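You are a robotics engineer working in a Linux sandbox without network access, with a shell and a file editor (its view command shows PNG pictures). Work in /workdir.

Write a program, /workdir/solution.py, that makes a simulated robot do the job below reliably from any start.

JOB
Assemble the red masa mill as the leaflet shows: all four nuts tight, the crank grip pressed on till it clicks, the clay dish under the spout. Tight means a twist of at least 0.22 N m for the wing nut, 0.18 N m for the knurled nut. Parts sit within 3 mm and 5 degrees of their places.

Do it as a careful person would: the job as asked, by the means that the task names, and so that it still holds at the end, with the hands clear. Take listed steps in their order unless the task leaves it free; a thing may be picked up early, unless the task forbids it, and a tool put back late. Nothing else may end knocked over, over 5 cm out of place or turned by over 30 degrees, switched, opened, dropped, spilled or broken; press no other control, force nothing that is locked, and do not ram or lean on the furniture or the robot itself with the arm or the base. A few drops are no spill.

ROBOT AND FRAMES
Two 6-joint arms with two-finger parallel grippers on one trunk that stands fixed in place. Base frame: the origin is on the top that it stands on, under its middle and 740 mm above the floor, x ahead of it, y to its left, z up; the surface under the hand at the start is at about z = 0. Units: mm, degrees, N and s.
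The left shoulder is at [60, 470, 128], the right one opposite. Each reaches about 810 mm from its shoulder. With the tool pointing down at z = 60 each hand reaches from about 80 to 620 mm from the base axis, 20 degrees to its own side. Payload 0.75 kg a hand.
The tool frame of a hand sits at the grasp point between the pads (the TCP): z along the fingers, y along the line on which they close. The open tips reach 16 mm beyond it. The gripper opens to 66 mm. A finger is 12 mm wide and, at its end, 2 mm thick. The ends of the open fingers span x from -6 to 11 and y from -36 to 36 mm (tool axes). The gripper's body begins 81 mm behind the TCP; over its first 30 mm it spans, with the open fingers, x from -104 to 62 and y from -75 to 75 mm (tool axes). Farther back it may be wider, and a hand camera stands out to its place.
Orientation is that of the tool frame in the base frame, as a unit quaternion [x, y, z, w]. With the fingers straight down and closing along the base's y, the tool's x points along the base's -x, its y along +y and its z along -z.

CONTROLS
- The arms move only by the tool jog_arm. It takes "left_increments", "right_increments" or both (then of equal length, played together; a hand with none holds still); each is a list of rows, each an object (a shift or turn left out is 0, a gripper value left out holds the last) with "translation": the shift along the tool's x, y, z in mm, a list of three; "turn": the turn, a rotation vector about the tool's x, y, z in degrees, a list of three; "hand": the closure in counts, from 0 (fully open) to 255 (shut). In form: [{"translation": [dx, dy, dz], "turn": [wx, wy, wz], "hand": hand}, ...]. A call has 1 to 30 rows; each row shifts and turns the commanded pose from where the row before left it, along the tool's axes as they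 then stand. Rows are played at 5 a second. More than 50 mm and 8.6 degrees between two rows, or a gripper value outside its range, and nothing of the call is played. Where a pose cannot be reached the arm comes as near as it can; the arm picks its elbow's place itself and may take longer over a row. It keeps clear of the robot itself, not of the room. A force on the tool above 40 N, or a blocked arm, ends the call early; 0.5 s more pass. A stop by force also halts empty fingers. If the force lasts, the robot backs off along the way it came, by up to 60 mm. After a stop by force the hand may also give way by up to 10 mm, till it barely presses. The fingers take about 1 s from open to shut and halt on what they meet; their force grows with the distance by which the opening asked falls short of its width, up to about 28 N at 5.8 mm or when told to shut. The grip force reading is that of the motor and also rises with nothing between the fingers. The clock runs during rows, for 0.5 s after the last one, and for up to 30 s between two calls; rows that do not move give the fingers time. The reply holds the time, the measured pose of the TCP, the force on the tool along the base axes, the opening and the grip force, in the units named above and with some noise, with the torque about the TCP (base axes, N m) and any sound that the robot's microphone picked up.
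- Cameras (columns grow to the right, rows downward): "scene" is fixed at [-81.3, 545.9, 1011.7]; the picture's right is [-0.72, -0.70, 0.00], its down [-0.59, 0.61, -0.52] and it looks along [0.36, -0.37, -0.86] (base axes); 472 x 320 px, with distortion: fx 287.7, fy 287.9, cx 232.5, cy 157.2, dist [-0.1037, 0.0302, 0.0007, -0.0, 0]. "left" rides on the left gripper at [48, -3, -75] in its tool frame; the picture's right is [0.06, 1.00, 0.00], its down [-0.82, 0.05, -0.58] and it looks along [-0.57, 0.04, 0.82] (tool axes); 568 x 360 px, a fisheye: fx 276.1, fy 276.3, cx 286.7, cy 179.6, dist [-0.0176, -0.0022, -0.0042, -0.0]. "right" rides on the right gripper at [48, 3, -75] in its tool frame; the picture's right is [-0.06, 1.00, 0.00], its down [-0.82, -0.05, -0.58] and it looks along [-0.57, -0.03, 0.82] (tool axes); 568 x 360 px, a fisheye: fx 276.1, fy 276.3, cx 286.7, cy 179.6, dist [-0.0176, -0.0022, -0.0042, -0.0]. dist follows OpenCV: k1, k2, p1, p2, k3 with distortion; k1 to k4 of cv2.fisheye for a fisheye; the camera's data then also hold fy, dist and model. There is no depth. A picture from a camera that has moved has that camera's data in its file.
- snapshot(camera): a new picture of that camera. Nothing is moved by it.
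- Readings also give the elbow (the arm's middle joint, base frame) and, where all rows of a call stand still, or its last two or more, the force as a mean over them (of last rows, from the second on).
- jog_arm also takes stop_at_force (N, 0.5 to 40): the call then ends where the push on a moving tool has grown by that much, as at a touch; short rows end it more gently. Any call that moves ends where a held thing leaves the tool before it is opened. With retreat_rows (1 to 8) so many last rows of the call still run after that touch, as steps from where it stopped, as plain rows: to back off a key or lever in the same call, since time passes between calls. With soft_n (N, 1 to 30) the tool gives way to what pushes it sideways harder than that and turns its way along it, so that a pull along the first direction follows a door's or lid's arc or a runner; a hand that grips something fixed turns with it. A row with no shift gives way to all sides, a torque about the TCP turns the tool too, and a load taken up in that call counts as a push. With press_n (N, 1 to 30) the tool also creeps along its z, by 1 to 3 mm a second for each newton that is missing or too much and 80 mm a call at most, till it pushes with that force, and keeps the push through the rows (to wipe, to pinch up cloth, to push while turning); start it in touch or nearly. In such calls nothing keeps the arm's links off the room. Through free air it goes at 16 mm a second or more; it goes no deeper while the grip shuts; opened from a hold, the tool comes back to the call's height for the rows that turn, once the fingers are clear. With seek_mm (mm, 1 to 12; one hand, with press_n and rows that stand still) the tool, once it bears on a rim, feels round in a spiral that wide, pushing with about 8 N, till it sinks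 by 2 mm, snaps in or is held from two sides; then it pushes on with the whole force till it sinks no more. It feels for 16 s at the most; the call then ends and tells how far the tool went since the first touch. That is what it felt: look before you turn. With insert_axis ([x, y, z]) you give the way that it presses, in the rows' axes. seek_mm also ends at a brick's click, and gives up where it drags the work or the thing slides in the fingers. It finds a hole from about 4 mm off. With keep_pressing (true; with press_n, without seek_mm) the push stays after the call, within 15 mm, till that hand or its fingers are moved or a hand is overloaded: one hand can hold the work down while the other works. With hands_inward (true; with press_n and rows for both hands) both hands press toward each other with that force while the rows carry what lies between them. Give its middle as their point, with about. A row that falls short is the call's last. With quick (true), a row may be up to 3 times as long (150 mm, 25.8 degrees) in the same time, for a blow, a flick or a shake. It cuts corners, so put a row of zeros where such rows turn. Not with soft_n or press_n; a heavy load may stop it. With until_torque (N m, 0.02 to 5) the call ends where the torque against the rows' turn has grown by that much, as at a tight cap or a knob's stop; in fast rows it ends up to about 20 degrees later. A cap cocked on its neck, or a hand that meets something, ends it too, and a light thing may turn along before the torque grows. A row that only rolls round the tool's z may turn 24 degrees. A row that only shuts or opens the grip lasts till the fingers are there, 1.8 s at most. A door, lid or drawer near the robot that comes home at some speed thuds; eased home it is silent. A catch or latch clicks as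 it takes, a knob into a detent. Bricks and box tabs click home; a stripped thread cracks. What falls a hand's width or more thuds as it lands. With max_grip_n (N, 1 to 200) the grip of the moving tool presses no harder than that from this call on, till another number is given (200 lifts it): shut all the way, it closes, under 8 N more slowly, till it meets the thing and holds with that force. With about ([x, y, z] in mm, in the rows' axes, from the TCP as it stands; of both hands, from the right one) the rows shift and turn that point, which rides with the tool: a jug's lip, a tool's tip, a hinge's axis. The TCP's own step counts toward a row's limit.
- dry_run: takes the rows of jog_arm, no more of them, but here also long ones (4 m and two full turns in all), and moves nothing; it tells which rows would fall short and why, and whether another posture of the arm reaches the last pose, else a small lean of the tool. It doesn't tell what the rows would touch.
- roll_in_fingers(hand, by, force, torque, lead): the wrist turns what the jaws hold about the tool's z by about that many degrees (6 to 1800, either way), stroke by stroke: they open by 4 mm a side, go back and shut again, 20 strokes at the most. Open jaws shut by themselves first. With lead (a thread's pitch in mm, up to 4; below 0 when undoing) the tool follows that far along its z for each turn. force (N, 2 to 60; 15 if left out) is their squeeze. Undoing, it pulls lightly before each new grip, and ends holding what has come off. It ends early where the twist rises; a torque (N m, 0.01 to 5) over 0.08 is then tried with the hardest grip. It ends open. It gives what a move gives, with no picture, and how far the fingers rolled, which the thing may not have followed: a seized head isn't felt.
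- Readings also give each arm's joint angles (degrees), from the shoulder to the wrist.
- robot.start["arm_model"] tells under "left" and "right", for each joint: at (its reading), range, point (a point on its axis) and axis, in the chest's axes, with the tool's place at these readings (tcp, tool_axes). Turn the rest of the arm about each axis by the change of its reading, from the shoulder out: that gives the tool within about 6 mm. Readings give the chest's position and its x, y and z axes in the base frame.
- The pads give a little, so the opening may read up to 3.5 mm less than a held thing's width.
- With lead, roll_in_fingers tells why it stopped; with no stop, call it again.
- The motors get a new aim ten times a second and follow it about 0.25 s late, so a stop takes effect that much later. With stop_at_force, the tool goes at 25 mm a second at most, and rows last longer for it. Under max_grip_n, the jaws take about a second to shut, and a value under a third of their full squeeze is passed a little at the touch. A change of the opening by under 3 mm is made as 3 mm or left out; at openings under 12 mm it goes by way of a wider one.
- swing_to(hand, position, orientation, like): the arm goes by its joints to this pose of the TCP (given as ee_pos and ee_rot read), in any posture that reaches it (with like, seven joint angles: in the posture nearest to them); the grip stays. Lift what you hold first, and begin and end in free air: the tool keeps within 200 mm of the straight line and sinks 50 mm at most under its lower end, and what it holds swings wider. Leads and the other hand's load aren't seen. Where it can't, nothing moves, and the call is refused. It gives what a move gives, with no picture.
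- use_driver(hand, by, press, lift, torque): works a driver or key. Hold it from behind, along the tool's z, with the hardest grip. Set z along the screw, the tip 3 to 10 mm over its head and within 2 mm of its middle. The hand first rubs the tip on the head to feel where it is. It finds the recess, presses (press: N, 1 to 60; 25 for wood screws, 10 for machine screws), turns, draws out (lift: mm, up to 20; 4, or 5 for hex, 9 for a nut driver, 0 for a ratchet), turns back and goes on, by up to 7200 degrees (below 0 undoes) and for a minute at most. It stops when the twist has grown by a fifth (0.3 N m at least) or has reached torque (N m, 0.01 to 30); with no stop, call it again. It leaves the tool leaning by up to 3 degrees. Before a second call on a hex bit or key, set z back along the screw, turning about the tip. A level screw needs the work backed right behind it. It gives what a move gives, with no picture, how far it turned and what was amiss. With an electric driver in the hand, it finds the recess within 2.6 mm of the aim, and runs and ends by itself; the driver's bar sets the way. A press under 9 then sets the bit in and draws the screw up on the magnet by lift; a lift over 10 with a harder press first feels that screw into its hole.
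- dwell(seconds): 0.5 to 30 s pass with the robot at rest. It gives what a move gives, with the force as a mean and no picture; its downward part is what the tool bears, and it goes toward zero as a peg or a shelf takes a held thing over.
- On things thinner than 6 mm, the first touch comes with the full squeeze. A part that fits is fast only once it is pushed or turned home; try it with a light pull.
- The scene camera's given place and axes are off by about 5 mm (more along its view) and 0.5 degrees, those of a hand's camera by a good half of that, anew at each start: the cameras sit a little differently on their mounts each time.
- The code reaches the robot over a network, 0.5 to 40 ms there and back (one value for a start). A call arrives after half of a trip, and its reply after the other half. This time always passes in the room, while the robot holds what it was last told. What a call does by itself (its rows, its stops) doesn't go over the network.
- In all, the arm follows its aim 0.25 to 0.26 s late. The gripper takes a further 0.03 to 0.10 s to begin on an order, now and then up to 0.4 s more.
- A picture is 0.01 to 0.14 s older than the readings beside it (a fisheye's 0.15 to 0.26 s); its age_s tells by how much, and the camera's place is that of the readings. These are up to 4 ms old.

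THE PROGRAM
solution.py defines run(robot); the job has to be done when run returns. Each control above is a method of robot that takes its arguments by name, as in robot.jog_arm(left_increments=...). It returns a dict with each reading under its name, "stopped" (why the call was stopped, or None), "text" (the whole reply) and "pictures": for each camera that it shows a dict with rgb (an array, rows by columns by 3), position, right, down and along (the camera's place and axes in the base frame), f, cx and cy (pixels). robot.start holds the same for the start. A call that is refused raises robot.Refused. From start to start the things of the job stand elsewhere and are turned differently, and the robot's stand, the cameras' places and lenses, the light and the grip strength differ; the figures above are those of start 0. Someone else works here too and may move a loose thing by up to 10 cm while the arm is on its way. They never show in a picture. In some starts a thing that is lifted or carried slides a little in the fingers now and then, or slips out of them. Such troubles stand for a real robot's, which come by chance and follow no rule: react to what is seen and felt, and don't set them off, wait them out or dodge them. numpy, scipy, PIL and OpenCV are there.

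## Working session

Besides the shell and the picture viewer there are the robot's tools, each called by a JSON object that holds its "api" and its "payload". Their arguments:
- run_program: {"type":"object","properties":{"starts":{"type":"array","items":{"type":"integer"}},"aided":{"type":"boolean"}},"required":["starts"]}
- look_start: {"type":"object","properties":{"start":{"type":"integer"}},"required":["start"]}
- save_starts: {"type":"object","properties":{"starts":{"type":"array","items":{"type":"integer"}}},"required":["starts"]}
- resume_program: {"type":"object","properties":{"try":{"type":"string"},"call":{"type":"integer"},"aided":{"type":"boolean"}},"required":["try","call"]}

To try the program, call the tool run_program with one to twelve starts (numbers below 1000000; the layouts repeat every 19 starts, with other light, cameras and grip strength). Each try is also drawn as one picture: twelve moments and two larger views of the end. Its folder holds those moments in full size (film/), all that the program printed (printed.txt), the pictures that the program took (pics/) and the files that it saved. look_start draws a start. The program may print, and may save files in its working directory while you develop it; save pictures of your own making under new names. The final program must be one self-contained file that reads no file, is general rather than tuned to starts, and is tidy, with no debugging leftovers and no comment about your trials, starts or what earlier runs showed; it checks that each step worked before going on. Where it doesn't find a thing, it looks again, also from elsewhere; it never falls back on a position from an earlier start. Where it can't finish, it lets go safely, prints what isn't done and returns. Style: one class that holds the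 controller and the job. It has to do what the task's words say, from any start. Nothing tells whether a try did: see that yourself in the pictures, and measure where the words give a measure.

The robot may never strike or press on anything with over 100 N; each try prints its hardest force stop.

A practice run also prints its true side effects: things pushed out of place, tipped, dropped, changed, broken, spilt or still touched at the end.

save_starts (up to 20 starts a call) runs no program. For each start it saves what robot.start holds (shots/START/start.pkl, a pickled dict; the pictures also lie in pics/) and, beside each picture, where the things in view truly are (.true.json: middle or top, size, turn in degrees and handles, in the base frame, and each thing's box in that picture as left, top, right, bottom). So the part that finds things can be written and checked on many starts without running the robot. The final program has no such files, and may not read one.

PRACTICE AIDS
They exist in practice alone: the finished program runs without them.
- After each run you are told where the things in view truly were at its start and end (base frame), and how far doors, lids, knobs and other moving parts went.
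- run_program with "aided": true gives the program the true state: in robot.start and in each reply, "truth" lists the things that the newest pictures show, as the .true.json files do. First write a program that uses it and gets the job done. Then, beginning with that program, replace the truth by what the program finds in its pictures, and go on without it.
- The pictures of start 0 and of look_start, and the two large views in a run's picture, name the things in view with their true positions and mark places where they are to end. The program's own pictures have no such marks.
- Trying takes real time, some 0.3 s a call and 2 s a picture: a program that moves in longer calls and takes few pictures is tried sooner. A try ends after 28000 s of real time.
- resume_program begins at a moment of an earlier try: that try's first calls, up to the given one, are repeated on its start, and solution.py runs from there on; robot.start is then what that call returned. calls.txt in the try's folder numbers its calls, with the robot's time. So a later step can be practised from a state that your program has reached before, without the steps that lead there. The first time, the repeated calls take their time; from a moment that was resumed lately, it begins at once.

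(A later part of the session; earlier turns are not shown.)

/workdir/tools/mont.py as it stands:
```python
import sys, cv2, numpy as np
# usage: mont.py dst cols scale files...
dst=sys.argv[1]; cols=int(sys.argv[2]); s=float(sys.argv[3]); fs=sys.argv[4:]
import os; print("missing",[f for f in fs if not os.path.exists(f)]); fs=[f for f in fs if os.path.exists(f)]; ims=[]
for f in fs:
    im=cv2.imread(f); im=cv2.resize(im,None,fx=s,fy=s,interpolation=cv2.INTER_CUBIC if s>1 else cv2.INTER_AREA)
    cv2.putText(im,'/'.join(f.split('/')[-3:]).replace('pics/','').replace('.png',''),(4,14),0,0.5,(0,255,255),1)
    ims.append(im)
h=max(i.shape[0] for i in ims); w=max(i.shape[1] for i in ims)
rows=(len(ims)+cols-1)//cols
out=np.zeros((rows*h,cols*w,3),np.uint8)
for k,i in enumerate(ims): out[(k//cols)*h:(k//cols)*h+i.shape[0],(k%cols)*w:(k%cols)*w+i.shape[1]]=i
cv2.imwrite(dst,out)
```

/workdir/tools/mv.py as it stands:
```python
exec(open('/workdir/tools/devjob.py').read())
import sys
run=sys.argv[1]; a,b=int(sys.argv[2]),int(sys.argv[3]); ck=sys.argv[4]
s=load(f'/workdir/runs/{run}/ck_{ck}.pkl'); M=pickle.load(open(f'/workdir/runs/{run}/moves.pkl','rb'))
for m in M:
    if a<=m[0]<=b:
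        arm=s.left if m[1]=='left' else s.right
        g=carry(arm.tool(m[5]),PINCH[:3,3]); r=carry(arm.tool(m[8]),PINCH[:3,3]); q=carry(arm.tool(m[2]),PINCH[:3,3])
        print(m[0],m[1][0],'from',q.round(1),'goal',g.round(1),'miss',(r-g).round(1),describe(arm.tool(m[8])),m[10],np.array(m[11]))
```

```bash
cd /workdir; for s in 33 34 39 43; do echo == $s; sed -n '/# dish \[/,$p' runs/061_start$s/log.txt | grep -vE "swing_to|slip search| mill OK" | sed -e 's/  */ /g; s/\[ /[/g; s/ \]/]/g; s/^\[\([0-9]*\) [0-9]*s\] //' | cut -c1-100 | head -$([ $s = 33 ] && echo 44 || echo 34); done
```

```text
== 33
# dish [304. -332.] r 4.4 20@-59 -> 20@106 drop 0.0 
fit 1285 r dish OK sup 0.44 n 399 sur 0.8 d [1.7 0.9 -0.1 -0.1 0.3 0.3] dist 175
# SLIP [-1.4 -0. 0.6 0. 7. 0.]
fit 1290 r dish OK sup 0.44 n 387 sur 3.0 d [1.6 2.4 3.8 -2.8 -5.7 0.3] dist 130
held 4.0 [-3.4 2.1 3.8 -3. 1.2 -1.4]
fit 1294 r mill hidden
fit 1294 r dish OK sup 0.35 n 396 sur 1.0 d [0.2 -0.2 0.4 0.1 -0.4 -0.9] dist 130
fit 1295 l dish OK sup 0.39 n 179 sur 2.3 d [-1.6 -1.3 -1. -0.3 0.4 0.1] dist 237
fit 1301 r mill hidden
fit 1301 r dish OK sup 0.37 n 218 sur 1.2 d [-0.3 1. 0.8 0.5 0.1 -0.2] dist 129
fit 1302 l dish OK sup 0.35 n 134 sur 3.0 d [-0.4 -1.7 -0.2 0.2 -0.2 0.] dist 255
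fit 1311 r mill hidden
fit 1310 l dish OK sup 0.41 n 129 sur 0.9 d [-2.8 0.5 -0.8 -0.3 -0.1 -0.] dist 258
fit 1311 r dish OK sup 0.46 n 234 sur 1.5 d [0.5 -0.4 -0.7 0.3 0.8 0.] dist 132
fit 1313 r mill hidden
fit 1313 r dish OK sup 0.49 n 193 sur 2.3 d [-0.9 1.7 3.3 2.4 -0.4 -0.3] dist 128
fit 1314 l dish OK sup 0.36 n 128 sur 2.6 d [1.3 -1.4 -1.8 -0.3 0.3 -0.] dist 257
fit 1324 r mill hidden
fit 1323 l dish OK sup 0.44 n 133 sur 1.0 d [-2.3 -1.3 -0.6 -0.3 -0. -0.] dist 257
fit 1324 r dish OK sup 0.47 n 232 sur 1.5 d [-0.4 -0.2 -0.1 0.5 1. 0.] dist 133
fit 1326 r mill hidden
fit 1326 r dish OK sup 0.49 n 195 sur 0.9 d [0.8 -0.7 -1.3 -0.7 0.8 -0.] dist 133
fit 1327 l dish OK sup 0.43 n 134 sur 0.9 d [0.3 0.3 0.6 0.3 -0.4 -0.] dist 257
fit 1337 r mill hidden
fit 1336 l dish OK sup 0.41 n 137 sur 0.6 d [0.3 1.2 -1. -0.3 -0. -0.] dist 257
fit 1337 r dish OK sup 0.49 n 245 sur 1.0 d [0.4 -0.8 -0.3 0.2 0.6 0.] dist 135
# ratings [51 50 36]
fit 1340 l dish OK sup 0.43 n 157 sur 0.4 d [-0.7 0.6 -0.5 -0.3 0. 0.] dist 257
fit 1341 r dish OK sup 0.50 n 262 sur 1.3 d [0.6 -0.2 -0.1 0.4 0.5 0.] dist 158
# inspect [1.6 0.6 -0.3 0.2 0.6 -0.] [([271.0, 92.0], [0.0, 39.0], 65.0, 0)]
# ck 30 call 1341 cpu 327 real 2830
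== 34
# dish [392. -331.] r 4.3 20@-59 -> 20@105 drop 0.0 
fit 1281 r dish OK sup 0.57 n 362 sur 1.4 d [0.1 -1.2 -1. -0.2 -0.8 1.2] dist 184
fit 1290 r dish OK sup 0.40 n 395 sur 2.8 d [2.7 -0.9 2.1 -3.4 1.1 -0.] dist 142
held 4.3 [1.8 -0.9 1.5 -3.2 1.7 0.1]
fit 1293 r mill hidden
fit 1293 r dish OK sup 0.51 n 394 sur 1.8 d [-0.1 -0.5 0.7 -1. 0.1 0.1] dist 141
fit 1294 l dish OK sup 0.46 n 174 sur 1.5 d [1.2 0.6 0.8 0.1 -0.3 0.1] dist 233
fit 1298 r mill hidden
fit 1298 r dish OK sup 0.54 n 219 sur 0.3 d [-0.1 -0.1 -0.3 0.2 0. 0.1] dist 141
fit 1299 l dish OK sup 0.47 n 126 sur 0.8 d [-0.8 0.3 -0.1 -0.3 -0. -0.] dist 252
fit 1309 r mill hidden
fit 1308 l dish OK sup 0.50 n 120 sur 1.3 d [-1. -2.4 -1.3 -0.3 0.3 -0.] dist 254
fit 1309 r dish OK sup 0.62 n 272 sur 1.7 d [-0.1 0.8 0.3 1.1 0.6 -0.] dist 143
fit 1311 r mill hidden
fit 1311 r dish OK sup 0.62 n 225 sur 1.3 d [-0.3 1.5 -2. 0.7 0.2 -0.] dist 144
fit 1312 l dish OK sup 0.47 n 121 sur 1.2 d [-1.1 0.1 0.7 -0.8 0.4 -0.] dist 255
fit 1319 r mill REJ sup 0.18 n 12 sur -1.0 d [0.5 -0.3 -0.2 0. 0.1 -0.] dist 158
fit 1318 l dish OK sup 0.48 n 128 sur 1.0 d [-1.2 -1. -1. -0.4 0.4 0.] dist 254
fit 1319 r dish OK sup 0.57 n 278 sur 1.7 d [-0.7 0.7 -0.3 1.2 0.7 -0.] dist 145
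fit 1321 r dish OK sup 0.61 n 231 sur 0.8 d [0.3 0.1 -1.8 1.1 0.2 -0.] dist 147
fit 1322 l dish OK sup 0.44 n 123 sur 0.7 d [-0.9 0.1 0.3 -0.6 0.4 -0.] dist 256
fit 1327 l dish OK sup 0.50 n 133 sur 1.0 d [-1.8 -1.2 -1.1 -0.3 0.1 -0.] dist 255
fit 1328 r dish OK sup 0.52 n 283 sur 0.9 d [0.2 0.5 0.4 0.3 -0.1 -0.] dist 150
fit 1330 r dish OK sup 0.58 n 221 sur 1.5 d [-0.9 -1.2 1.6 -0.8 1.9 -0.] dist 149
fit 1331 l dish OK sup 0.48 n 130 sur 0.8 d [0.5 -0.4 -0.5 0. -0. 0.] dist 253
fit 1340 l dish OK sup 0.49 n 135 sur 1.3 d [-3.8 -0.6 -1.2 -0.3 0.1 0.] dist 256
fit 1341 r dish OK sup 0.59 n 236 sur 0.5 d [-0.1 0.4 0.1 0.2 -0.3 -0.] dist 151
fit 1343 r dish OK sup 0.59 n 199 sur 3.1 d [4. -2.2 1.9 0.3 0.7 -0.] dist 152
fit 1344 l dish OK sup 0.46 n 142 sur 2.5 d [0.1 -1.9 -1.6 -0.7 0.6 0.1] dist 251
fit 1350 l dish OK sup 0.48 n 144 sur 2.0 d [-0.4 -5.3 -0.9 -0.3 0.2 -0.] dist 251
fit 1351 r dish OK sup 0.53 n 190 sur 1.3 d [0.3 -0.3 0.8 0.3 0.6 -0.] dist 156
# ratings [52 57 49]
fit 1354 l dish OK sup 0.50 n 145 sur 0.5 d [-0.3 0.1 -0.4 -0.3 0.2 0.] dist 250
fit 1355 r dish OK sup 0.54 n 230 sur 1.0 d [0.6 -0.1 0.6 -0.1 -0.2 0.] dist 201
== 39
# dish [368. -309.] r 5.0 26@-54 -> 26@111 drop 0.0 
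fit 1500 r dish OK sup 0.52 n 410 sur 1.7 d [1. 2.8 -2. 0.5 -0.2 -2.1] dist 183
fit 1508 r dish OK sup 0.45 n 428 sur 1.9 d [-2.6 0.1 -0.1 -1.6 -0.5 0.] dist 141
held 4.6 [-2.1 0.1 0. -1.4 -0.6 0.1]
fit 1512 r mill hidden
fit 1512 r dish OK sup 0.51 n 433 sur 0.7 d [-0.2 0. 0.2 -0.1 0.3 0.] dist 141
fit 1513 l dish OK sup 0.40 n 167 sur 0.6 d [-0.2 0.1 -0.9 -0. 0.2 0.] dist 245
fit 1516 r dish OK sup 0.47 n 285 sur 0.4 d [0.1 -0.1 0.1 -0.1 -0. 0.] dist 141
fit 1517 l dish OK sup 0.44 n 125 sur 1.1 d [-0.1 0.6 0.4 0. -0.1 -0.] dist 257
fit 1526 l dish OK sup 0.43 n 126 sur 1.8 d [-5.4 2.4 -0.5 -0.5 0.2 0.] dist 262
fit 1527 r dish OK sup 0.56 n 312 sur 2.4 d [1.3 -0.1 1.3 0.1 0.2 -0.] dist 140
fit 1529 r dish OK sup 0.53 n 287 sur 2.5 d [2.9 -1.4 1.8 -1.2 0.9 0.] dist 140
fit 1530 l dish OK sup 0.36 n 128 sur 0.9 d [-0.2 -0.5 -0.7 -0.2 0.3 0.] dist 258
fit 1539 l dish OK sup 0.40 n 129 sur 1.1 d [-2.3 2.8 -0.6 -0.4 0.1 0.] dist 261
fit 1540 r dish OK sup 0.54 n 335 sur 2.3 d [1.3 -0.4 0.6 -0. 0.5 -0.] dist 141
fit 1542 r dish OK sup 0.52 n 290 sur 0.7 d [0.9 -0.6 0.5 0. 0.2 0.] dist 141
fit 1543 l dish OK sup 0.41 n 128 sur 0.8 d [-0.4 -0.3 -0.5 -0.2 0.4 0.] dist 259
fit 1546 l dish OK sup 0.45 n 129 sur 1.0 d [-0.5 1.9 0.8 0.1 -0.4 0.] dist 258
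fit 1547 r dish OK sup 0.55 n 329 sur 1.9 d [-0.7 -1.1 -0.2 -0.1 0.5 0.] dist 141
fit 1549 r dish OK sup 0.53 n 278 sur 1.1 d [0.8 -0.9 1.1 0.5 -0.4 -0.] dist 140
fit 1550 l dish OK sup 0.44 n 131 sur 0.8 d [0.5 -0.6 -0.4 -0.1 -0.1 -0.] dist 258
fit 1558 l dish OK sup 0.41 n 127 sur 0.2 d [-0.5 0.1 0.1 -0. -0. 0.] dist 257
fit 1559 r dish OK sup 0.48 n 322 sur 2.1 d [-0.7 -0.6 -1.2 0.3 0.1 0.] dist 143
fit 1563 r mill REJ sup 0.16 n 65 sur -1.0 d [-0. -0.1 -0.1 0. -0. -0.] dist 207
# ratings [49 44 31]
fit 1562 l dish OK sup 0.46 n 152 sur 1.2 d [-2.4 -0.5 -0.4 -0.5 0.4 0.] dist 259
fit 1563 r dish OK sup 0.50 n 264 sur 0.9 d [0.1 0.1 0.5 -0.5 -0.4 0.] dist 193
# RECOVER {'put_back': False} [(66.1, None), (18.6, None)]
# dish [271. 91.] l 0.9 17@-60 -> 17@-75 drop 0.0 
fit 1571 l dish OK sup 0.60 n 235 sur 1.1 d [0.6 -1.9 -1.5 -0. -0.3 -2.5] dist 184
fit 1577 l dish OK sup 0.42 n 298 sur 1.6 d [2. 0.9 -0.5 0.2 -1.8 -1.5] dist 145
held 4.2 [2. 1.4 -0.8 0.5 -1.5 -0.6]
jog_arm stopped in row 9 (left hand): the force on the tool passed its limit at 52 N (the readings a
# RECOVER {'put_back': True} [(9.5, 'dish'), (28.5, None)]
== 43
# dish [394. -307.] r 4.4 20@-59 -> 20@106 drop 0.0 
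fit 1369 r dish OK sup 0.55 n 378 sur 1.2 d [0.6 -1.1 -0.1 -0.3 -0.6 -0.1] dist 181
fit 1376 r dish OK sup 0.47 n 415 sur 4.4 d [3.2 -2.3 4.1 -5. -0.8 0.3] dist 138
held 4.7 [3.2 -1.9 4.3 -4.7 -0.6 0.2]
fit 1380 r mill hidden
fit 1380 r dish OK sup 0.48 n 414 sur 0.4 d [-0. 0.1 -0.1 0.2 -0. -0.1] dist 138
fit 1381 l dish OK sup 0.44 n 187 sur 1.9 d [1.2 1.4 0.5 0.1 -0.1 0.] dist 238
fit 1384 r mill hidden
fit 1384 r dish OK sup 0.46 n 239 sur 0.5 d [0.4 -0.4 -0.6 -0.2 -0. 0.1] dist 139
fit 1385 l dish OK sup 0.48 n 140 sur 0.5 d [0.3 0. 0. 0. -0.1 0.] dist 252
fit 1392 r mill hidden
fit 1391 l dish OK sup 0.43 n 139 sur 0.7 d [-0.9 0.4 0.3 0. -0.4 -0.] dist 255
fit 1392 r dish OK sup 0.43 n 286 sur 1.3 d [-1.1 0.5 -0.3 0.5 0.3 -0.] dist 140
fit 1394 r mill hidden
fit 1394 r dish OK sup 0.50 n 236 sur 1.2 d [-1. -1. 0. 0.5 2. 0.3] dist 140
fit 1395 l dish OK sup 0.37 n 135 sur 1.7 d [-0.2 -0.8 -1.4 -0.6 0.4 0.1] dist 257
fit 1405 r mill hidden
fit 1404 l dish OK sup 0.41 n 143 sur 0.7 d [-0.5 0. 0.3 0.1 -0.5 -0.] dist 254
fit 1405 r dish OK sup 0.37 n 293 sur 3.9 d [-0.3 1.9 0.1 -0. 1.5 0.] dist 141
# ratings [53 52 30]
fit 1408 l dish OK sup 0.43 n 162 sur 1.0 d [0.6 1.1 -0.7 -0.5 0.3 0.] dist 257
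fit 1409 r dish OK sup 0.45 n 292 sur 0.8 d [0.1 0.2 0.8 0. 0. -0.] dist 165
# inspect [0.7 1.7 -0.4 -0.1 0.9 0.] [([273.0, 88.0], [0.0, 39.0], 54.0, 0)]
# ck 30 call 1409 cpu 350 real 2768
```

```bash
cd /workdir; python tools/mont.py v/m.png 3 1.15 runs/061_start33/fits/{1340,1341}_dish.jpg runs/061_start33/fits/1340_mill.jpg runs/061_start43/fits/{1408,1409}_dish.jpg runs/061_start34/fits/1355_dish.jpg; python tools/mv.py 061_start39 1512 1546 30; grep -E "^\[13(3[6-9]|4[01]) " runs/061_start33/log.txt | grep mill | cut -c1-120;  grep -h "inspect" runs/06[01]*/out.txt | grep "39.0\]" | cut -c1-120
```

```text
missing []
1514 r from [180.8  46.3  45.5] goal [192.1  48.7  36.8] miss [-0.5  0.4 -1.4] 24@112 dish [-2.  -4.8 -2.2]
1515 r from [191.6  49.1  35.4] goal [241.7  48.9  36.8] miss [ 0.2 -0.3 -0.7] 25@113 dish [-2.5 -4.7 -2. ]
1518 r from [243.   47.5  35.5] goal [242.   49.7  32.8] miss [1.1 2.1 0.8] 25@111 dish [ 0.1 -1.1  0.1]
1519 r from [243.1  51.8  33.6] goal [241.8  49.9  33. ] miss [-0.7 -0.  -0.2] 25@113 dish [ 1.5  1.2 -0.3]
1520 r from [241.1  49.9  32.9] goal [242.1  49.7  32.9] miss [-1.   0.1 -0.4] 25@113 dish [0.6 1.5 1.3]
1521 r from [241.1  49.8  32.5] goal [242.1  49.7  32.9] miss [-0.9  0.  -0.3] 25@113 dish [ 1.9  1.7 -1.2]
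1522 r from [241.2  49.7  32.5] goal [242.   49.8  32.9] miss [ 0.6  0.9 -0.3] 25@112 dish [ 1.1  3.1 -1.8]
1523 r from [242.6  50.6  32.6] goal [241.8  49.8  32.9] miss [ 0.8 -0.4 -0.4] 25@112 dish [ 2.2  3.4 -3.2]
1524 r from [242.7  49.4  32.5] goal [242.   49.8  32.9] miss [ 0.5 -0.7 -0.3] 24@112 dish [ 0.3  0.9 -3. ]
1531 r from [242.6  47.7  33.4] goal [241.9  49.8  34.5] miss [-0.2 -1.1 -0.1] 24@117 dish [-1.6 -5.6  0.8]
1532 r from [241.6  48.6  34.4] goal [241.7  49.7  34.3] miss [0.6 0.4 0.3] 24@116 dish [-2.2 -5.1  0.2]
1533 r from [242.3  50.1  34.6] goal [241.7  49.8  34.5] miss [ 0.6  0.4 -0. ] 24@116 dish [-0.3 -0.9  0.4]
1534 r from [242.3  50.2  34.5] goal [241.7  49.8  34.5] miss [-0.1 -0.7 -0.4] 24@117 dish [ 1.1  0.5 -0.4]
1535 r from [241.6  49.1  34.1] goal [241.8  49.8  34.5] miss [-0.4 -0.4 -0.3] 24@117 dish [ 0.3 -0.2  0.6]
1536 r from [241.4  49.4  34.2] goal [241.7  49.8  34.5] miss [0.2 1.1 0.5] 24@116 dish [-0.2  1.2  0.5]
1537 r from [241.9  50.9  35. ] goal [241.8  49.7  34.5] miss [-0.8 -0.8 -0. ] 24@117 dish [-0.7  1.  -0.5]
1544 r from [242.3  47.2  34.2] goal [241.9  49.4  35.7] miss [ 0.3 -0.1  0.3] 24@119 dish [-2.3 -4.5  0. ]
[1337 2206s] fit 1336 l mill OK sup 0.51 n 459 sur 0.4 d [-0.1 -0.3 -0.3 -0.   0.1 -0. ] dist 308
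[1337 2206s] fit 1337 r mill hidden
[1341 2208s] fit 1340 l mill OK sup 0.51 n 460 sur 0.3 d [-0.  -0.2 -0.2 -0.   0.1 -0. ] dist 308
[1341 2208s] fit 1341 r mill OK sup 0.71 n 33 sur 2.8 d [ 1.  -0.6  0.3  0.   0.1 -0.1] dist 173
[243 390s]  inspect [-0.  -0.   0.2 -0.  -0.   0. ] [([395.0, 90.0], [105.0, 139.0], 29.0, 0)]
[257 397s]  inspect [ 0.1  0.   0.1 -0.  -0.1 -0.4] [([395.0, 92.0], [105.0, 139.0], 28.0, 0)]
[1302 2119s]  inspect [-0.3  0.8 -0.6  0.4  0.5  0. ] [([274.0, 91.0], [0.0, 39.0], 83.0, 0)]
[237 382s]  inspect [-0.1  0.1  0.  -0.  -0.   0. ] [([397.0, 89.0], [105.0, 139.0], -63.0, 0)]
[921 1577s]  inspect [-0.5 -0.1  0.2  0.3  4.8 -0.2] [([421.0, 39.0], [193.0, 237.0], -63.0, 6)]
[1393 2467s]  inspect [ 0.4 -0.7  1.1  0.6  0.3  0. ] [([275.0, 90.0], [0.0, 39.0], 88.0, 0)]
[225 387s]  inspect [ 0.1 -0.1  0.1  0.   0.1 -0.1] [([395.0, 91.0], [105.0, 139.0], -66.0, 0)]
[228 383s]  inspect [-0.  -0.   0.1  0.   0.  -0. ] [([395.0, 90.0], [105.0, 139.0], -64.0, 0)]
[263 418s]  inspect [-0.  0.  0. -0. -0. -0.] [([396.0, 90.0], [105.0, 139.0], -63.0, 0)]
[240 398s]  inspect [-0.   0.1  0.  -0.  -0.  -0. ] [([395.0, 91.0], [105.0, 139.0], -63.0, 0)]
[1516 2608s]  inspect [-1.   1.  -0.5  0.   0.5 -0. ] [([274.0, 91.0], [0.0, 39.0], 62.0, 0)]
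[240 420s]  inspect [ 0.1 -0.   0.1  0.   0.  -0. ] [([395.0, 91.0], [105.0, 139.0], 28.0, 0)]
[1151 1995s]  inspect [-0.4 -0.  -0.6 -0.5  0.5  0. ] [([274.0, 91.0], [0.0, 39.0], 56.0, 0)]
[240 415s]  inspect [ 0.1 -0.1  0.   0.   0.  -0. ] [([393.0, 91.0], [105.0, 139.0], 29.0, 0)]
[1468 2463s]  inspect [-0.2 -2.3  0.5 -0.1 -0.1  0. ] [([276.0, 91.0], [0.0, 39.0], 60.0, 0)]
[249 409s]  inspect [ 0.  -0.   0.  -0.  -0.  -0.1] [([395.0, 91.0], [105.0, 139.0], 26.0, 0)]
[1341 2208s]  inspect [ 1.6  0.6 -0.3  0.2  0.6 -0. ] [([271.0, 92.0], [0.0, 39.0], 65.0, 0)]
[260 421s]  inspect [-0.   0.   0.1 -0.  -0.1 -0.1] [([396.0, 88.0], [105.0, 139.0], 28.0, 0)]
[1446 2407s]  inspect [ 1.8  0.7 -0.3  0.3 -0.7 -0. ] [([275.0, 90.0], [0.0, 39.0], -76.0, 0)]
[236 394s]  inspect [-0.1  0.   0.2 -0.  -0.   0. ] [([394.0, 90.0], [105.0, 139.0], 26.0, 0)]
[1513 2421s]  inspect [-0.2  0.5 -0.9 -0.2 -0.3 -0. ] [([275.0, 90.0], [0.0, 39.0], 36.0, 0)]
[276 493s]  inspect [ 0.1 -0.   0.1 -0.   0.   0. ] [([394.0, 89.0], [105.0, 139.0], 29.0, 0)]
[1265 2167s]  inspect [-1.1 -0.3 -0.2  0.4 -0.1  0. ] [([276.0, 91.0], [0.0, 39.0], 88.0, 0)]
[237 405s]  inspect [ 0. -0.  0.  0.  0. -0.] [([395.0, 92.0], [105.0, 139.0], 121.0, 0)]
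[1253 2119s]  inspect [ 0.1  0.5 -0.6 -0.3  0.6  0. ] [([274.0, 90.0], [0.0, 39.0], 92.0, 0)]
[233 380s]  inspect [ 0.  0. -0.  0.  0.  0.] [([396.0, 91.0], [105.0, 139.0], -62.0, 0)]
[1636 2606s]  inspect [-0.8  1.1 -0.1  0.3  0.6 -0. ] [([275.0, 90.0], [0.0, 39.0], -155.0, 0)]
[280 489s]  inspect [-0.1 -0.1  0.   0.1 -0.   0. ] [([395.0, 90.0], [105.0, 139.0], -58.0, 0)]
[1409 2327s]  inspect [ 0.7  1.7 -0.4 -0.1  0.9  0. ] [([273.0, 88.0], [0.0, 39.0], 54.0, 0)]
[265 430s]  inspect [-0.  -0.1  0.1  0.   0.   0. ] [([394.0, 92.0], [105.0, 139.0], -62.0, 0)]
```

View /workdir/v/m.png

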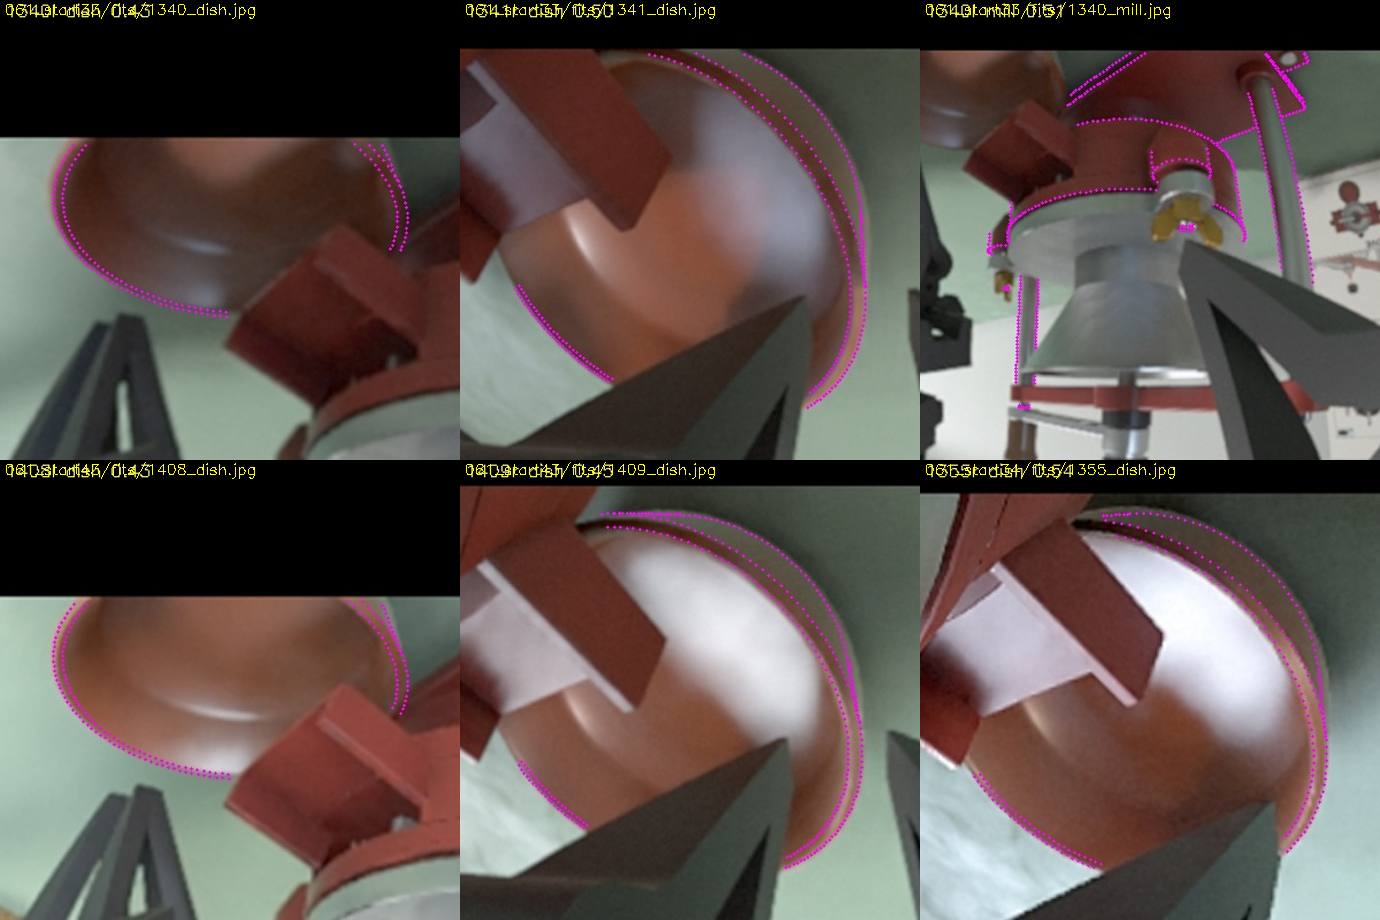

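```bash
cd /workdir; f(){ sed -n '/# ck 14/,/# ck 20/p' runs/061_start$1/log.txt | grep -E "stroke| ck |RECOVER|wing nut (OK|REJ)|force on" | sed -e 's/  */ /g; s/\[ /[/g; s/ \]/]/g; s/^\[\([0-9]*\) [0-9]*s\] /\1 /; s/ fit [0-9]* l wing nut//; s/ n [0-9]* sur.*dist.*//; s/stroke 0//; s/call.*//' | cut -c1-70 | tr '\n' ';' | fold -w 3000; echo; }; for s in 35 39 34 37; do echo == $s; f $s | cut -c1-2600; done
```

```text
== 35
509 # ck 14 ;512 OK sup 0.51;524  T 0.12 by 214 q6 -104 w 12.6 [7.5 -5.7 11.3];528 OK sup 0.45;537  T 0.15 by 201 q6 -103 w 12.9 [3.2 -1.6 7.3];541 OK sup 0.48;553  T 0.20 by 204 q6 -104 w 12.9 [7.1 -7.3 10.];558 OK sup 0.52;566  T 0.62 by 25 q6 77 w 12.9 [3.3 -3.4 -11.4];569 # ck 15 ;571 OK sup 0.54;590 OK sup 0.57;601 OK sup 0.54;606  T 0.11 by 184 q6 -164 w 14.1 [-7.1 5.3 11.5];610 OK sup 0.56;621 OK sup 0.52;631  T 0.11 by 205 q6 -163 w 14.1 [3.3 -6.3 7.1];635 OK sup 0.59;648 OK sup 0.46;655  T 0.19 by 203 q6 -163 w 14.1 [-1.3 -0.6 12.1];659 OK sup 0.59;668 OK sup 0.49;674  T 0.15 by 204 q6 -163 w 14.1 [-4.9 6.2 9.6];679 OK sup 0.58;691 OK sup 0.51;696  T 0.15 by 201 q6 -163 w 14.1 [-4.4 3.4 11.6];700 OK sup 0.57;710 OK sup 0.49;715  T 0.16 by 213 q6 -163 w 14.1 [-4.3 3.6 11.2];719 OK sup 0.54;732 OK sup 0.52;732 # RECOVER {'put_back': False} [(41.4, None), (65.7, None)];740 OK sup 0.49;752  T 0.16 by 206 q6 -163 w 13.5 [-6.4 6.2 13.2];756 OK sup 0.57;766  T 0.25 by 203 q6 -163 w 5.1 [2. -1.6 9.8];771 OK sup 0.61;783 OK sup 0.54;795 OK sup 0.53;808 OK sup 0.54;817  T 0.51 by 58 q6 -40 w 15.0 [-11.4 11.9 11.3];820 # ck 16 ;822 OK sup 0.49;839  T 0.17 by 98 q6 -164 w 13.5 [-1.3 3.7 12.];844 OK sup 0.52;854  T 0.28 by 201 q6 -163 w 13.5 [3.9 -8.9 1.7];858 OK sup 0.52;869  T 0.65 by 44 q6 5 w 14.4 [-5.7 7.1 6.6];872 # ck 17 ;875 OK sup 0.59;894  T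 0.68 by 34 q6 -45 w 13.5 [-0.1 0.3 6.9];897 # ck 18 ;899 OK sup 0.49;913 OK sup 0.46;927 OK sup 0.47;942  T 0.51 by 65 q6 -88 w 16.5 [4.1 -2.7 11.8];945 OK sup 0.49;958  T 0.52 by 29 q6 -88 w 17.4 [-9.7 4.5 11.7];963 OK sup 0.49;978  T 0.64 by 29 q6 -88 w 15.9 [6. -1.3 15.];981 # ck 19 ;983 OK sup 0.49;999  T 0.57 by 36 q6 -4 w 14.7 [-6.8 10.9 7.6];1002 # ck 20 ;
== 39
506 # ck 14 ;510 OK sup 0.53;519  T 0.13 by 59 q6 -104 w 13.7 [3.8 -0.4 7.1];523 OK sup 0.51;533  T 0.08 by 183 q6 -103 w 13.3 [9.3 -7. 4.5];537 OK sup 0.52;542  T 0.12 by 171 q6 -103 w 13.3 [4.9 -5.5 11.9];546 OK sup 0.55;554 OK sup 0.50;564 OK sup 0.50;578 OK sup 0.49;594 OK sup 0.46;601  T 0.09 by 165 q6 -104 w 13.3 [9.1 -6.4 11.3];606 OK sup 0.52;611  T 0.18 by 173 q6 -103 w 12.5 [7. -6.3 11.3];616 OK sup 0.46;629  T 0.29 by 201 q6 -103 w 12.9 [9. -6.9 10.5];633 OK sup 0.45;640  T 0.56 by 26 q6 81 w 12.9 [-1.7 -2. -1.8];643 # ck 15 ;645 OK sup 0.50;656  T 0.55 by 27 q6 23 w 13.3 [-5.9 6.7 0.2];659 # ck 16 ;661 OK sup 0.49;680 OK sup 0.53;694 OK sup 0.52;708 OK sup 0.55;720 OK sup 0.54;736 OK sup 0.51;753 OK sup 0.54;769 OK sup 0.55;784 OK sup 0.54;797 OK sup 0.56;812 OK sup 0.52;827 OK sup 0.53;842 OK sup 0.57;856 OK sup 0.51;862  T 0.10 by 60 q6 -164 w 14.1 [2.6 -5.5 11.9];866 OK sup 0.50;866 # RECOVER {'put_back': False} [(42.2, None), (65.7, None)];875 OK sup 0.51;885  T 0.12 by 190 q6 -163 w 12.9 [5.2 -6.9 3.5];889 OK sup 0.56;894  T 0.18 by 162 q6 -164 w 12.5 [-4.7 9.1 8.8];898 OK sup 0.55;908  T 0.09 by 203 q6 -164 w 12.5 [4.8 -7.6 10.];912 OK sup 0.59;922  T 0.10 by 202 q6 -163 w 12.5 [4.5 -3.5 8.5];928 OK sup 0.62;938  T 0.11 by 201 q6 -163 w 12.5 [8.5 -8.2 8.9];944 OK sup 0.57;952  T 0.17 by 203 q6 -163 w 12.5 [6.3 -6.9 9.];957 OK sup 0.62;969  T 0.35 by 203 q6 -163 w 12.5 [0.9 -0.7 9.1];972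 OK sup 0.58;985  T 0.56 by 115 q6 -72 w 15.2 [0.5 2. 14.5];988 # ck 17 ;991 OK sup 0.57;1013  T 0.52 by 20 q6 100 w 12.9 [-0.9 -1.4 -2.7];1016 # ck 18 ;1018 OK sup 0.47;1036  T 0.33 by 208 q6 -162 w 13.3 [-8.9 9.6 10.3];1040 OK sup 0.50;1050  T 0.59 by 63 q6 -21 w 14.8 [-1.9 5.7 6.7];1054 OK sup 0.51;1062  T 0.61 by 27 q6 -22 w 14.4 [-7.2 7.9 11.6];1065 # ck 19 ;1067 OK sup 0.44;1081  T 0.46 by 133 q6 -162 w 13.3 [2.5 -4.4 -0.3];1084 OK sup 0.57;1091  T 0.52 by 42 q6 8 w 13.7 [-4.1 6.8 1.1];1094 # ck 20 ;
== 34
556 # ck 14 ;559 OK sup 0.58;576  T 0.08 by 214 q6 -93 w 12.4 [9.4 -4.2 3.5];583 OK sup 0.52;593  T 0.14 by 202 q6 -93 w 12.6 [8.3 -3.5 10.2];597 OK sup 0.53;612  T 0.52 by 83 q6 27 w 13.9 [-4.4 0.6 0.];615 # ck 15 ;617 OK sup 0.48;628  T 0.25 by 188 q6 -143 w 12.6 [-11.1 10. 11.1];633 OK sup 0.68;641  T 0.00 by 204 q6 -145 w 0.0 [1.8 -3.1 5.3];649 jog_arm stopped in row 4 (left hand): the force on the tool passed;650 # RECOVER {'put_back': False} [(9.3, None), (66.0, None)];656 jog_arm stopped in row 2 (left hand): the force on the tool passed;657 # RECOVER {'put_back': True} [(13.5, None), (66.0, None)];666 OK sup 0.50;684  T 0.54 by 28 q6 -68 w 14.5 [-7.1 9.3 15.8];687 # ck 16 ;689 OK sup 0.50;701  T 0.07 by 214 q6 -164 w 13.0 [0.4 -1.3 1.3];705 OK sup 0.55;715  T 0.53 by 44 q6 -12 w 13.8 [-1.8 3. 0.1];718 # ck 17 ;721 OK sup 0.60;734  T 0.61 by 35 q6 31 w 14.2 [1.2 -1.6 5.2];737 # ck 18 ;739 OK sup 0.49;755  T 0.51 by 24 q6 -78 w 14.8 [-4.6 4.3 15.];758 # ck 19 ;760 OK sup 0.53;781  T 0.56 by 31 q6 -10 w 13.9 [1.7 -1.2 0.8];784 # ck 20 ;
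== 37
553 # ck 14 ;556 OK sup 0.54;568  T 0.07 by 213 q6 -103 w 12.8 [5.9 -4. 10.9];575 OK sup 0.50;582  T 0.06 by 204 q6 -104 w 13.7 [4.6 -3. 6.4];586 OK sup 0.55;601  T 0.35 by 78 q6 0 w 13.7 [5.1 -4.8 10.3];606 OK sup 0.57;617  T 0.50 by 48 q6 -18 w 13.9 [2.3 -2.5 13.2];620 # ck 15 ;622 OK sup 0.47;640  T 0.40 by 184 q6 -141 w 13.2 [-14. 11.9 13.1];644 OK sup 0.55;649  T 0.19 by 49 q6 -165 w 13.9 [3.2 -3.1 9.];654 OK sup 0.53;671  T 0.32 by 200 q6 -162 w 13.7 [-10.9 12.7 11.9];675 OK sup 0.53;680  T 0.13 by 205 q6 -164 w 13.8 [-11.6 11.8 9.2];684 OK sup 0.52;689  T 0.27 by 202 q6 -163 w 13.5 [-9.9 13.1 12.6];693 OK sup 0.52;701  T 0.07 by 205 q6 -165 w 0.0 [3. -7.9 0.3];710 OK sup 0.56;712 jog_arm stopped in row 1 (left hand): the force on the tool passed;713 # RECOVER {'put_back': False} [(25.1, None), (65.5, None)];721 OK sup 0.41;741  T 0.20 by 102 q6 -164 w 13.7 [-0.7 4.6 16.7];750 OK sup 0.53;761  T 0.54 by 40 q6 -3 w 14.1 [-2.9 0.3 -0.2];764 # ck 16 ;766 OK sup 0.49;775  T 0.13 by 60 q6 -164 w 13.3 [2.4 -1.6 4.6];780 OK sup 0.64;787  T 0.53 by 171 q6 -148 w 12.8 [-1.8 3.1 6.1];790 # ck 17 ;793 OK sup 0.53;804  T 1.02 by 36 q6 6 w 14.4 [-5. 2.8 4.5];807 # ck 18 ;809 OK sup 0.47;819 OK sup 0.49;828  T 0.75 by 30 q6 -13 w 14.5 [-4.9 5.6 2.2];831 # ck 19 ;833 OK sup 0.47;845  T 0.61 by 21 q6 29 w 13.8 [-6.4 8.8 3.1];848 # ck 20 ;
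```

```bash
cd /workdir; python tools/mv.py 061_start39 660 722 17 | sed -e 's/  */ /g' | cut -c1-120; grep -E "^\[(66[0-9]|6[7-9][0-9]|70[0-9]) " runs/061_start39/log.txt | grep -v swing | cut -c1-120;  python tools/mont.py v/m.png 4 0.85 runs/061_start39/fits/{0680,0694,0708,0856}_wing_nut.jpg runs/061_start35/fits/{0590,0601,0783,0795}_wing_nut.jpg
```

```text
660 l from [342.4 164.4 137.1] goal [337. 19.8 139. ] miss [ 0.2 -0.5 0. ] 16@-14 None [-2.8 4.6 -1.1]
662 l from [337.5 19. 139.3] goal [344.2 17.5 114.2] miss [ 0.4 -1.4 1.5] 16@-14 None [ 0.1 -2.8 1.9]
663 l from [344.6 16.1 115.7] goal [344.1 17.5 114.2] miss [-0.3 0.9 -1.5] 16@-12 None [-0.2 1.9 0.1]
664 l from [343.9 18.4 112.7] goal [344.2 17.5 114.2] miss [0.3 0. 0.2] 16@-13 None [ 1.3 -2.8 -0.5]
668 l from [349.7 16.9 116.7] goal [343.1 14.3 110.1] miss [1.2 0.5 1.5] -16@-12 None [ 0.3 -0.1 4. ]
669 l from [344.3 14.8 111.6] goal [343.1 14.2 110.1] miss [1.1 0.6 1.4] -16@-12 None [1.7 0. 6.3]
670 l from [344.2 14.8 111.6] goal [343.1 14.2 110.1] miss [1.1 0.5 1.4] -16@-12 None [0.5 0.3 6.3]
671 l from [344.2 14.7 111.5] goal [343.1 14.2 110.1] miss [1. 0.5 1.4] -16@-12 None [-0.1 1.2 5.8]
672 l from [344.1 14.7 111.5] goal [343.1 14.2 110.1] miss [1. 0.5 1.4] -16@-12 None [-0.2 2.3 5.4]
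673 l from [344.1 14.7 111.5] goal [343.1 14.2 110.1] miss [1.1 0.5 1.4] -16@-12 None [-0.8 1.2 6.2]
677 l from [343.4 14.4 111.5] goal [346.3 17. 114.8] miss [-1.2 -1.5 0.3] -17@-12 None [ 1.9 -5.7 0.3]
678 l from [345.1 15.5 115.2] goal [346.3 17. 114.8] miss [-1. -1.2 0.4] -17@-12 None [ 1.8 -3.4 0.2]
679 l from [345.3 15.7 115.2] goal [346.3 17. 114.9] miss [-0.9 -0. -0.7] -16@-11 None [ 1.9 -3.9 0.3]
683 l from [346.3 18.1 114.3] goal [344.2 14.2 110.2] miss [ 0.3 -0.9 1.6] -17@-11 None [-2. 4.4 1.7]
684 l from [344.4 13.3 111.7] goal [344.1 14.1 110.1] miss [-1.5 -1.6 1. ] -17@-12 None [-0.6 0.4 3.3]
685 l from [342.6 12.6 111.1] goal [344.1 14.1 110.1] miss [-1.6 -1.5 0.9] -17@-12 None [-0.1 -2.5 5.3]
686 l from [342.5 12.7 111. ] goal [344.1 14.1 110.1] miss [-1. 0.2 -1.8] -16@-10 None [-1.7 1.1 2.6]
687 l from [343.1 14.3 108.3] goal [344.2 14.2 110.2] miss [-0.9 0. -1.6] -17@-10 None [ 1.5 -4.9 -0.1]
688 l from [343.3 14.2 108.6] goal [344.2 14.2 110.2] miss [-0.9 -0. -1.4] -17@-10 None [-1.9 1. -2.7]
692 l from [343. 14. 108.8] goal [347.2 17.1 114.9] miss [ 0.6 1.6 -1.2] -17@-11 None [ 0.4 -3.8 -0.6]
693 l from [347.9 18.7 113.6] goal [347.3 17. 114.9] miss [ 0.6 -0.4 -0.5] -17@-12 None [ 1.5 -1.1 -0.6]
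697 l from [348.4 15.4 118. ] goal [345.4 15.1 110.5] miss [1.6 1.1 1.5] -17@-11 None [0.3 3.6 4.3]
698 l from [347. 16.2 111.9] goal [345.4 15.1 110.5] miss [1.6 1.1 1.5] -17@-11 None [-1.6 4. 4.5]
699 l from [347. 16.2 112. ] goal [345.4 15.1 110.5] miss [1.6 1. 1.4] -17@-11 None [-1.1 3.8 4.6]
700 l from [347. 16.1 111.9] goal [345.4 15.1 110.5] miss [1.6 1. 1.4] -17@-11 None [-1.3 5.5 5.7]
701 l from [347.1 16.1 111.8] goal [345.4 15.1 110.5] miss [1.6 0.9 1.4] -17@-10 None [-1.6 4. 6.2]
702 l from [347. 16. 111.9] goal [345.4 15.1 110.5] miss [1.4 0.8 1.3] -17@-10 None [-1.7 5. 5.1]
706 l from [345.9 15.8 111.8] goal [348.6 17.9 115.3] miss [-1.6 -0.6 -2.8] -17@-9 None [ 1.6 -1.1 -1.7]
707 l from [346.9 17.2 112.5] goal [348.6 17.9 115.3] miss [-0.7 -0.9 -1.5] -17@-10 None [-1.1 -0.2 -1.8]
711 l from [349.3 17.5 115.5] goal [345.5 15.5 110.5] miss [1.1 0.1 1.6] -17@-9 None [-0.1 2.5 3.8]
712 l from [346.6 15.6 112.1] goal [345.5 15.4 110.5] miss [1. 0.1 1.4] -17@-9 None [1.1 1. 4.1]
713 l from [346.5 15.5 111.9] goal [345.5 15.4 110.5] miss [-0.1 0.6 0.8] -17@-8 None [-2.5 4.4 4.8]
717 l from [345.1 15.7 111.6] goal [348.7 18.3 115.3] miss [-1.7 -1.1 -2.5] -17@-8 None [ 0.8 -1.5 -1.1]
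718 l from [347. 17.2 112.9] goal [348.7 18.2 115.3] miss [-1.6 0.2 -2.1] -17@-7 None [-0.9 0.8 -2.2]
719 l from [347.1 18.5 113.2] goal [348.7 18.2 115.4] miss [-0.2 -0.9 -0.3] -18@-8 None [-0.6 1.3 -2.1]
[661 1147s] fit 661 l mill OK sup 0.50 n 551 sur 2.5 d [ 1.7 -0.3  0.3  0.2  0.   0.4] dist 251
[661 1147s] fit 661 l wing nut OK sup 0.49 n 153 sur 1.4 d [-0.6 -0.4  0.2  0.  -0.   0.2] dist 130
[680 1172s] fit 680 l mill REJ sup 0.59 n 251 sur 5.1 d [ 2.   1.2  0.3 -0.   0.   0.2] dist 214
[680 1172s] fit 680 l wing nut OK sup 0.53 n 189 sur 2.7 d [ 1.4 -1.1  0.3  0.2  0.1  0.2] dist 107
[694 1191s] fit 694 l mill OK sup 0.55 n 243 sur 3.1 d [ 1.3  1.1  0.4  0.  -0.   0.2] dist 213
[694 1191s] fit 694 l wing nut OK sup 0.52 n 190 sur 0.5 d [ 0.2  0.4  1.6 -0.1  0.1 -0.2] dist 105
[708 1210s] fit 708 l mill OK sup 0.53 n 255 sur 0.9 d [ 0.2  0.4  0.   0.  -0.   0. ] dist 213
[708 1210s] fit 708 l wing nut OK sup 0.55 n 189 sur 0.9 d [-0.6  0.1 -0.2  0.1 -0.1  0. ] dist 105
missing []
```

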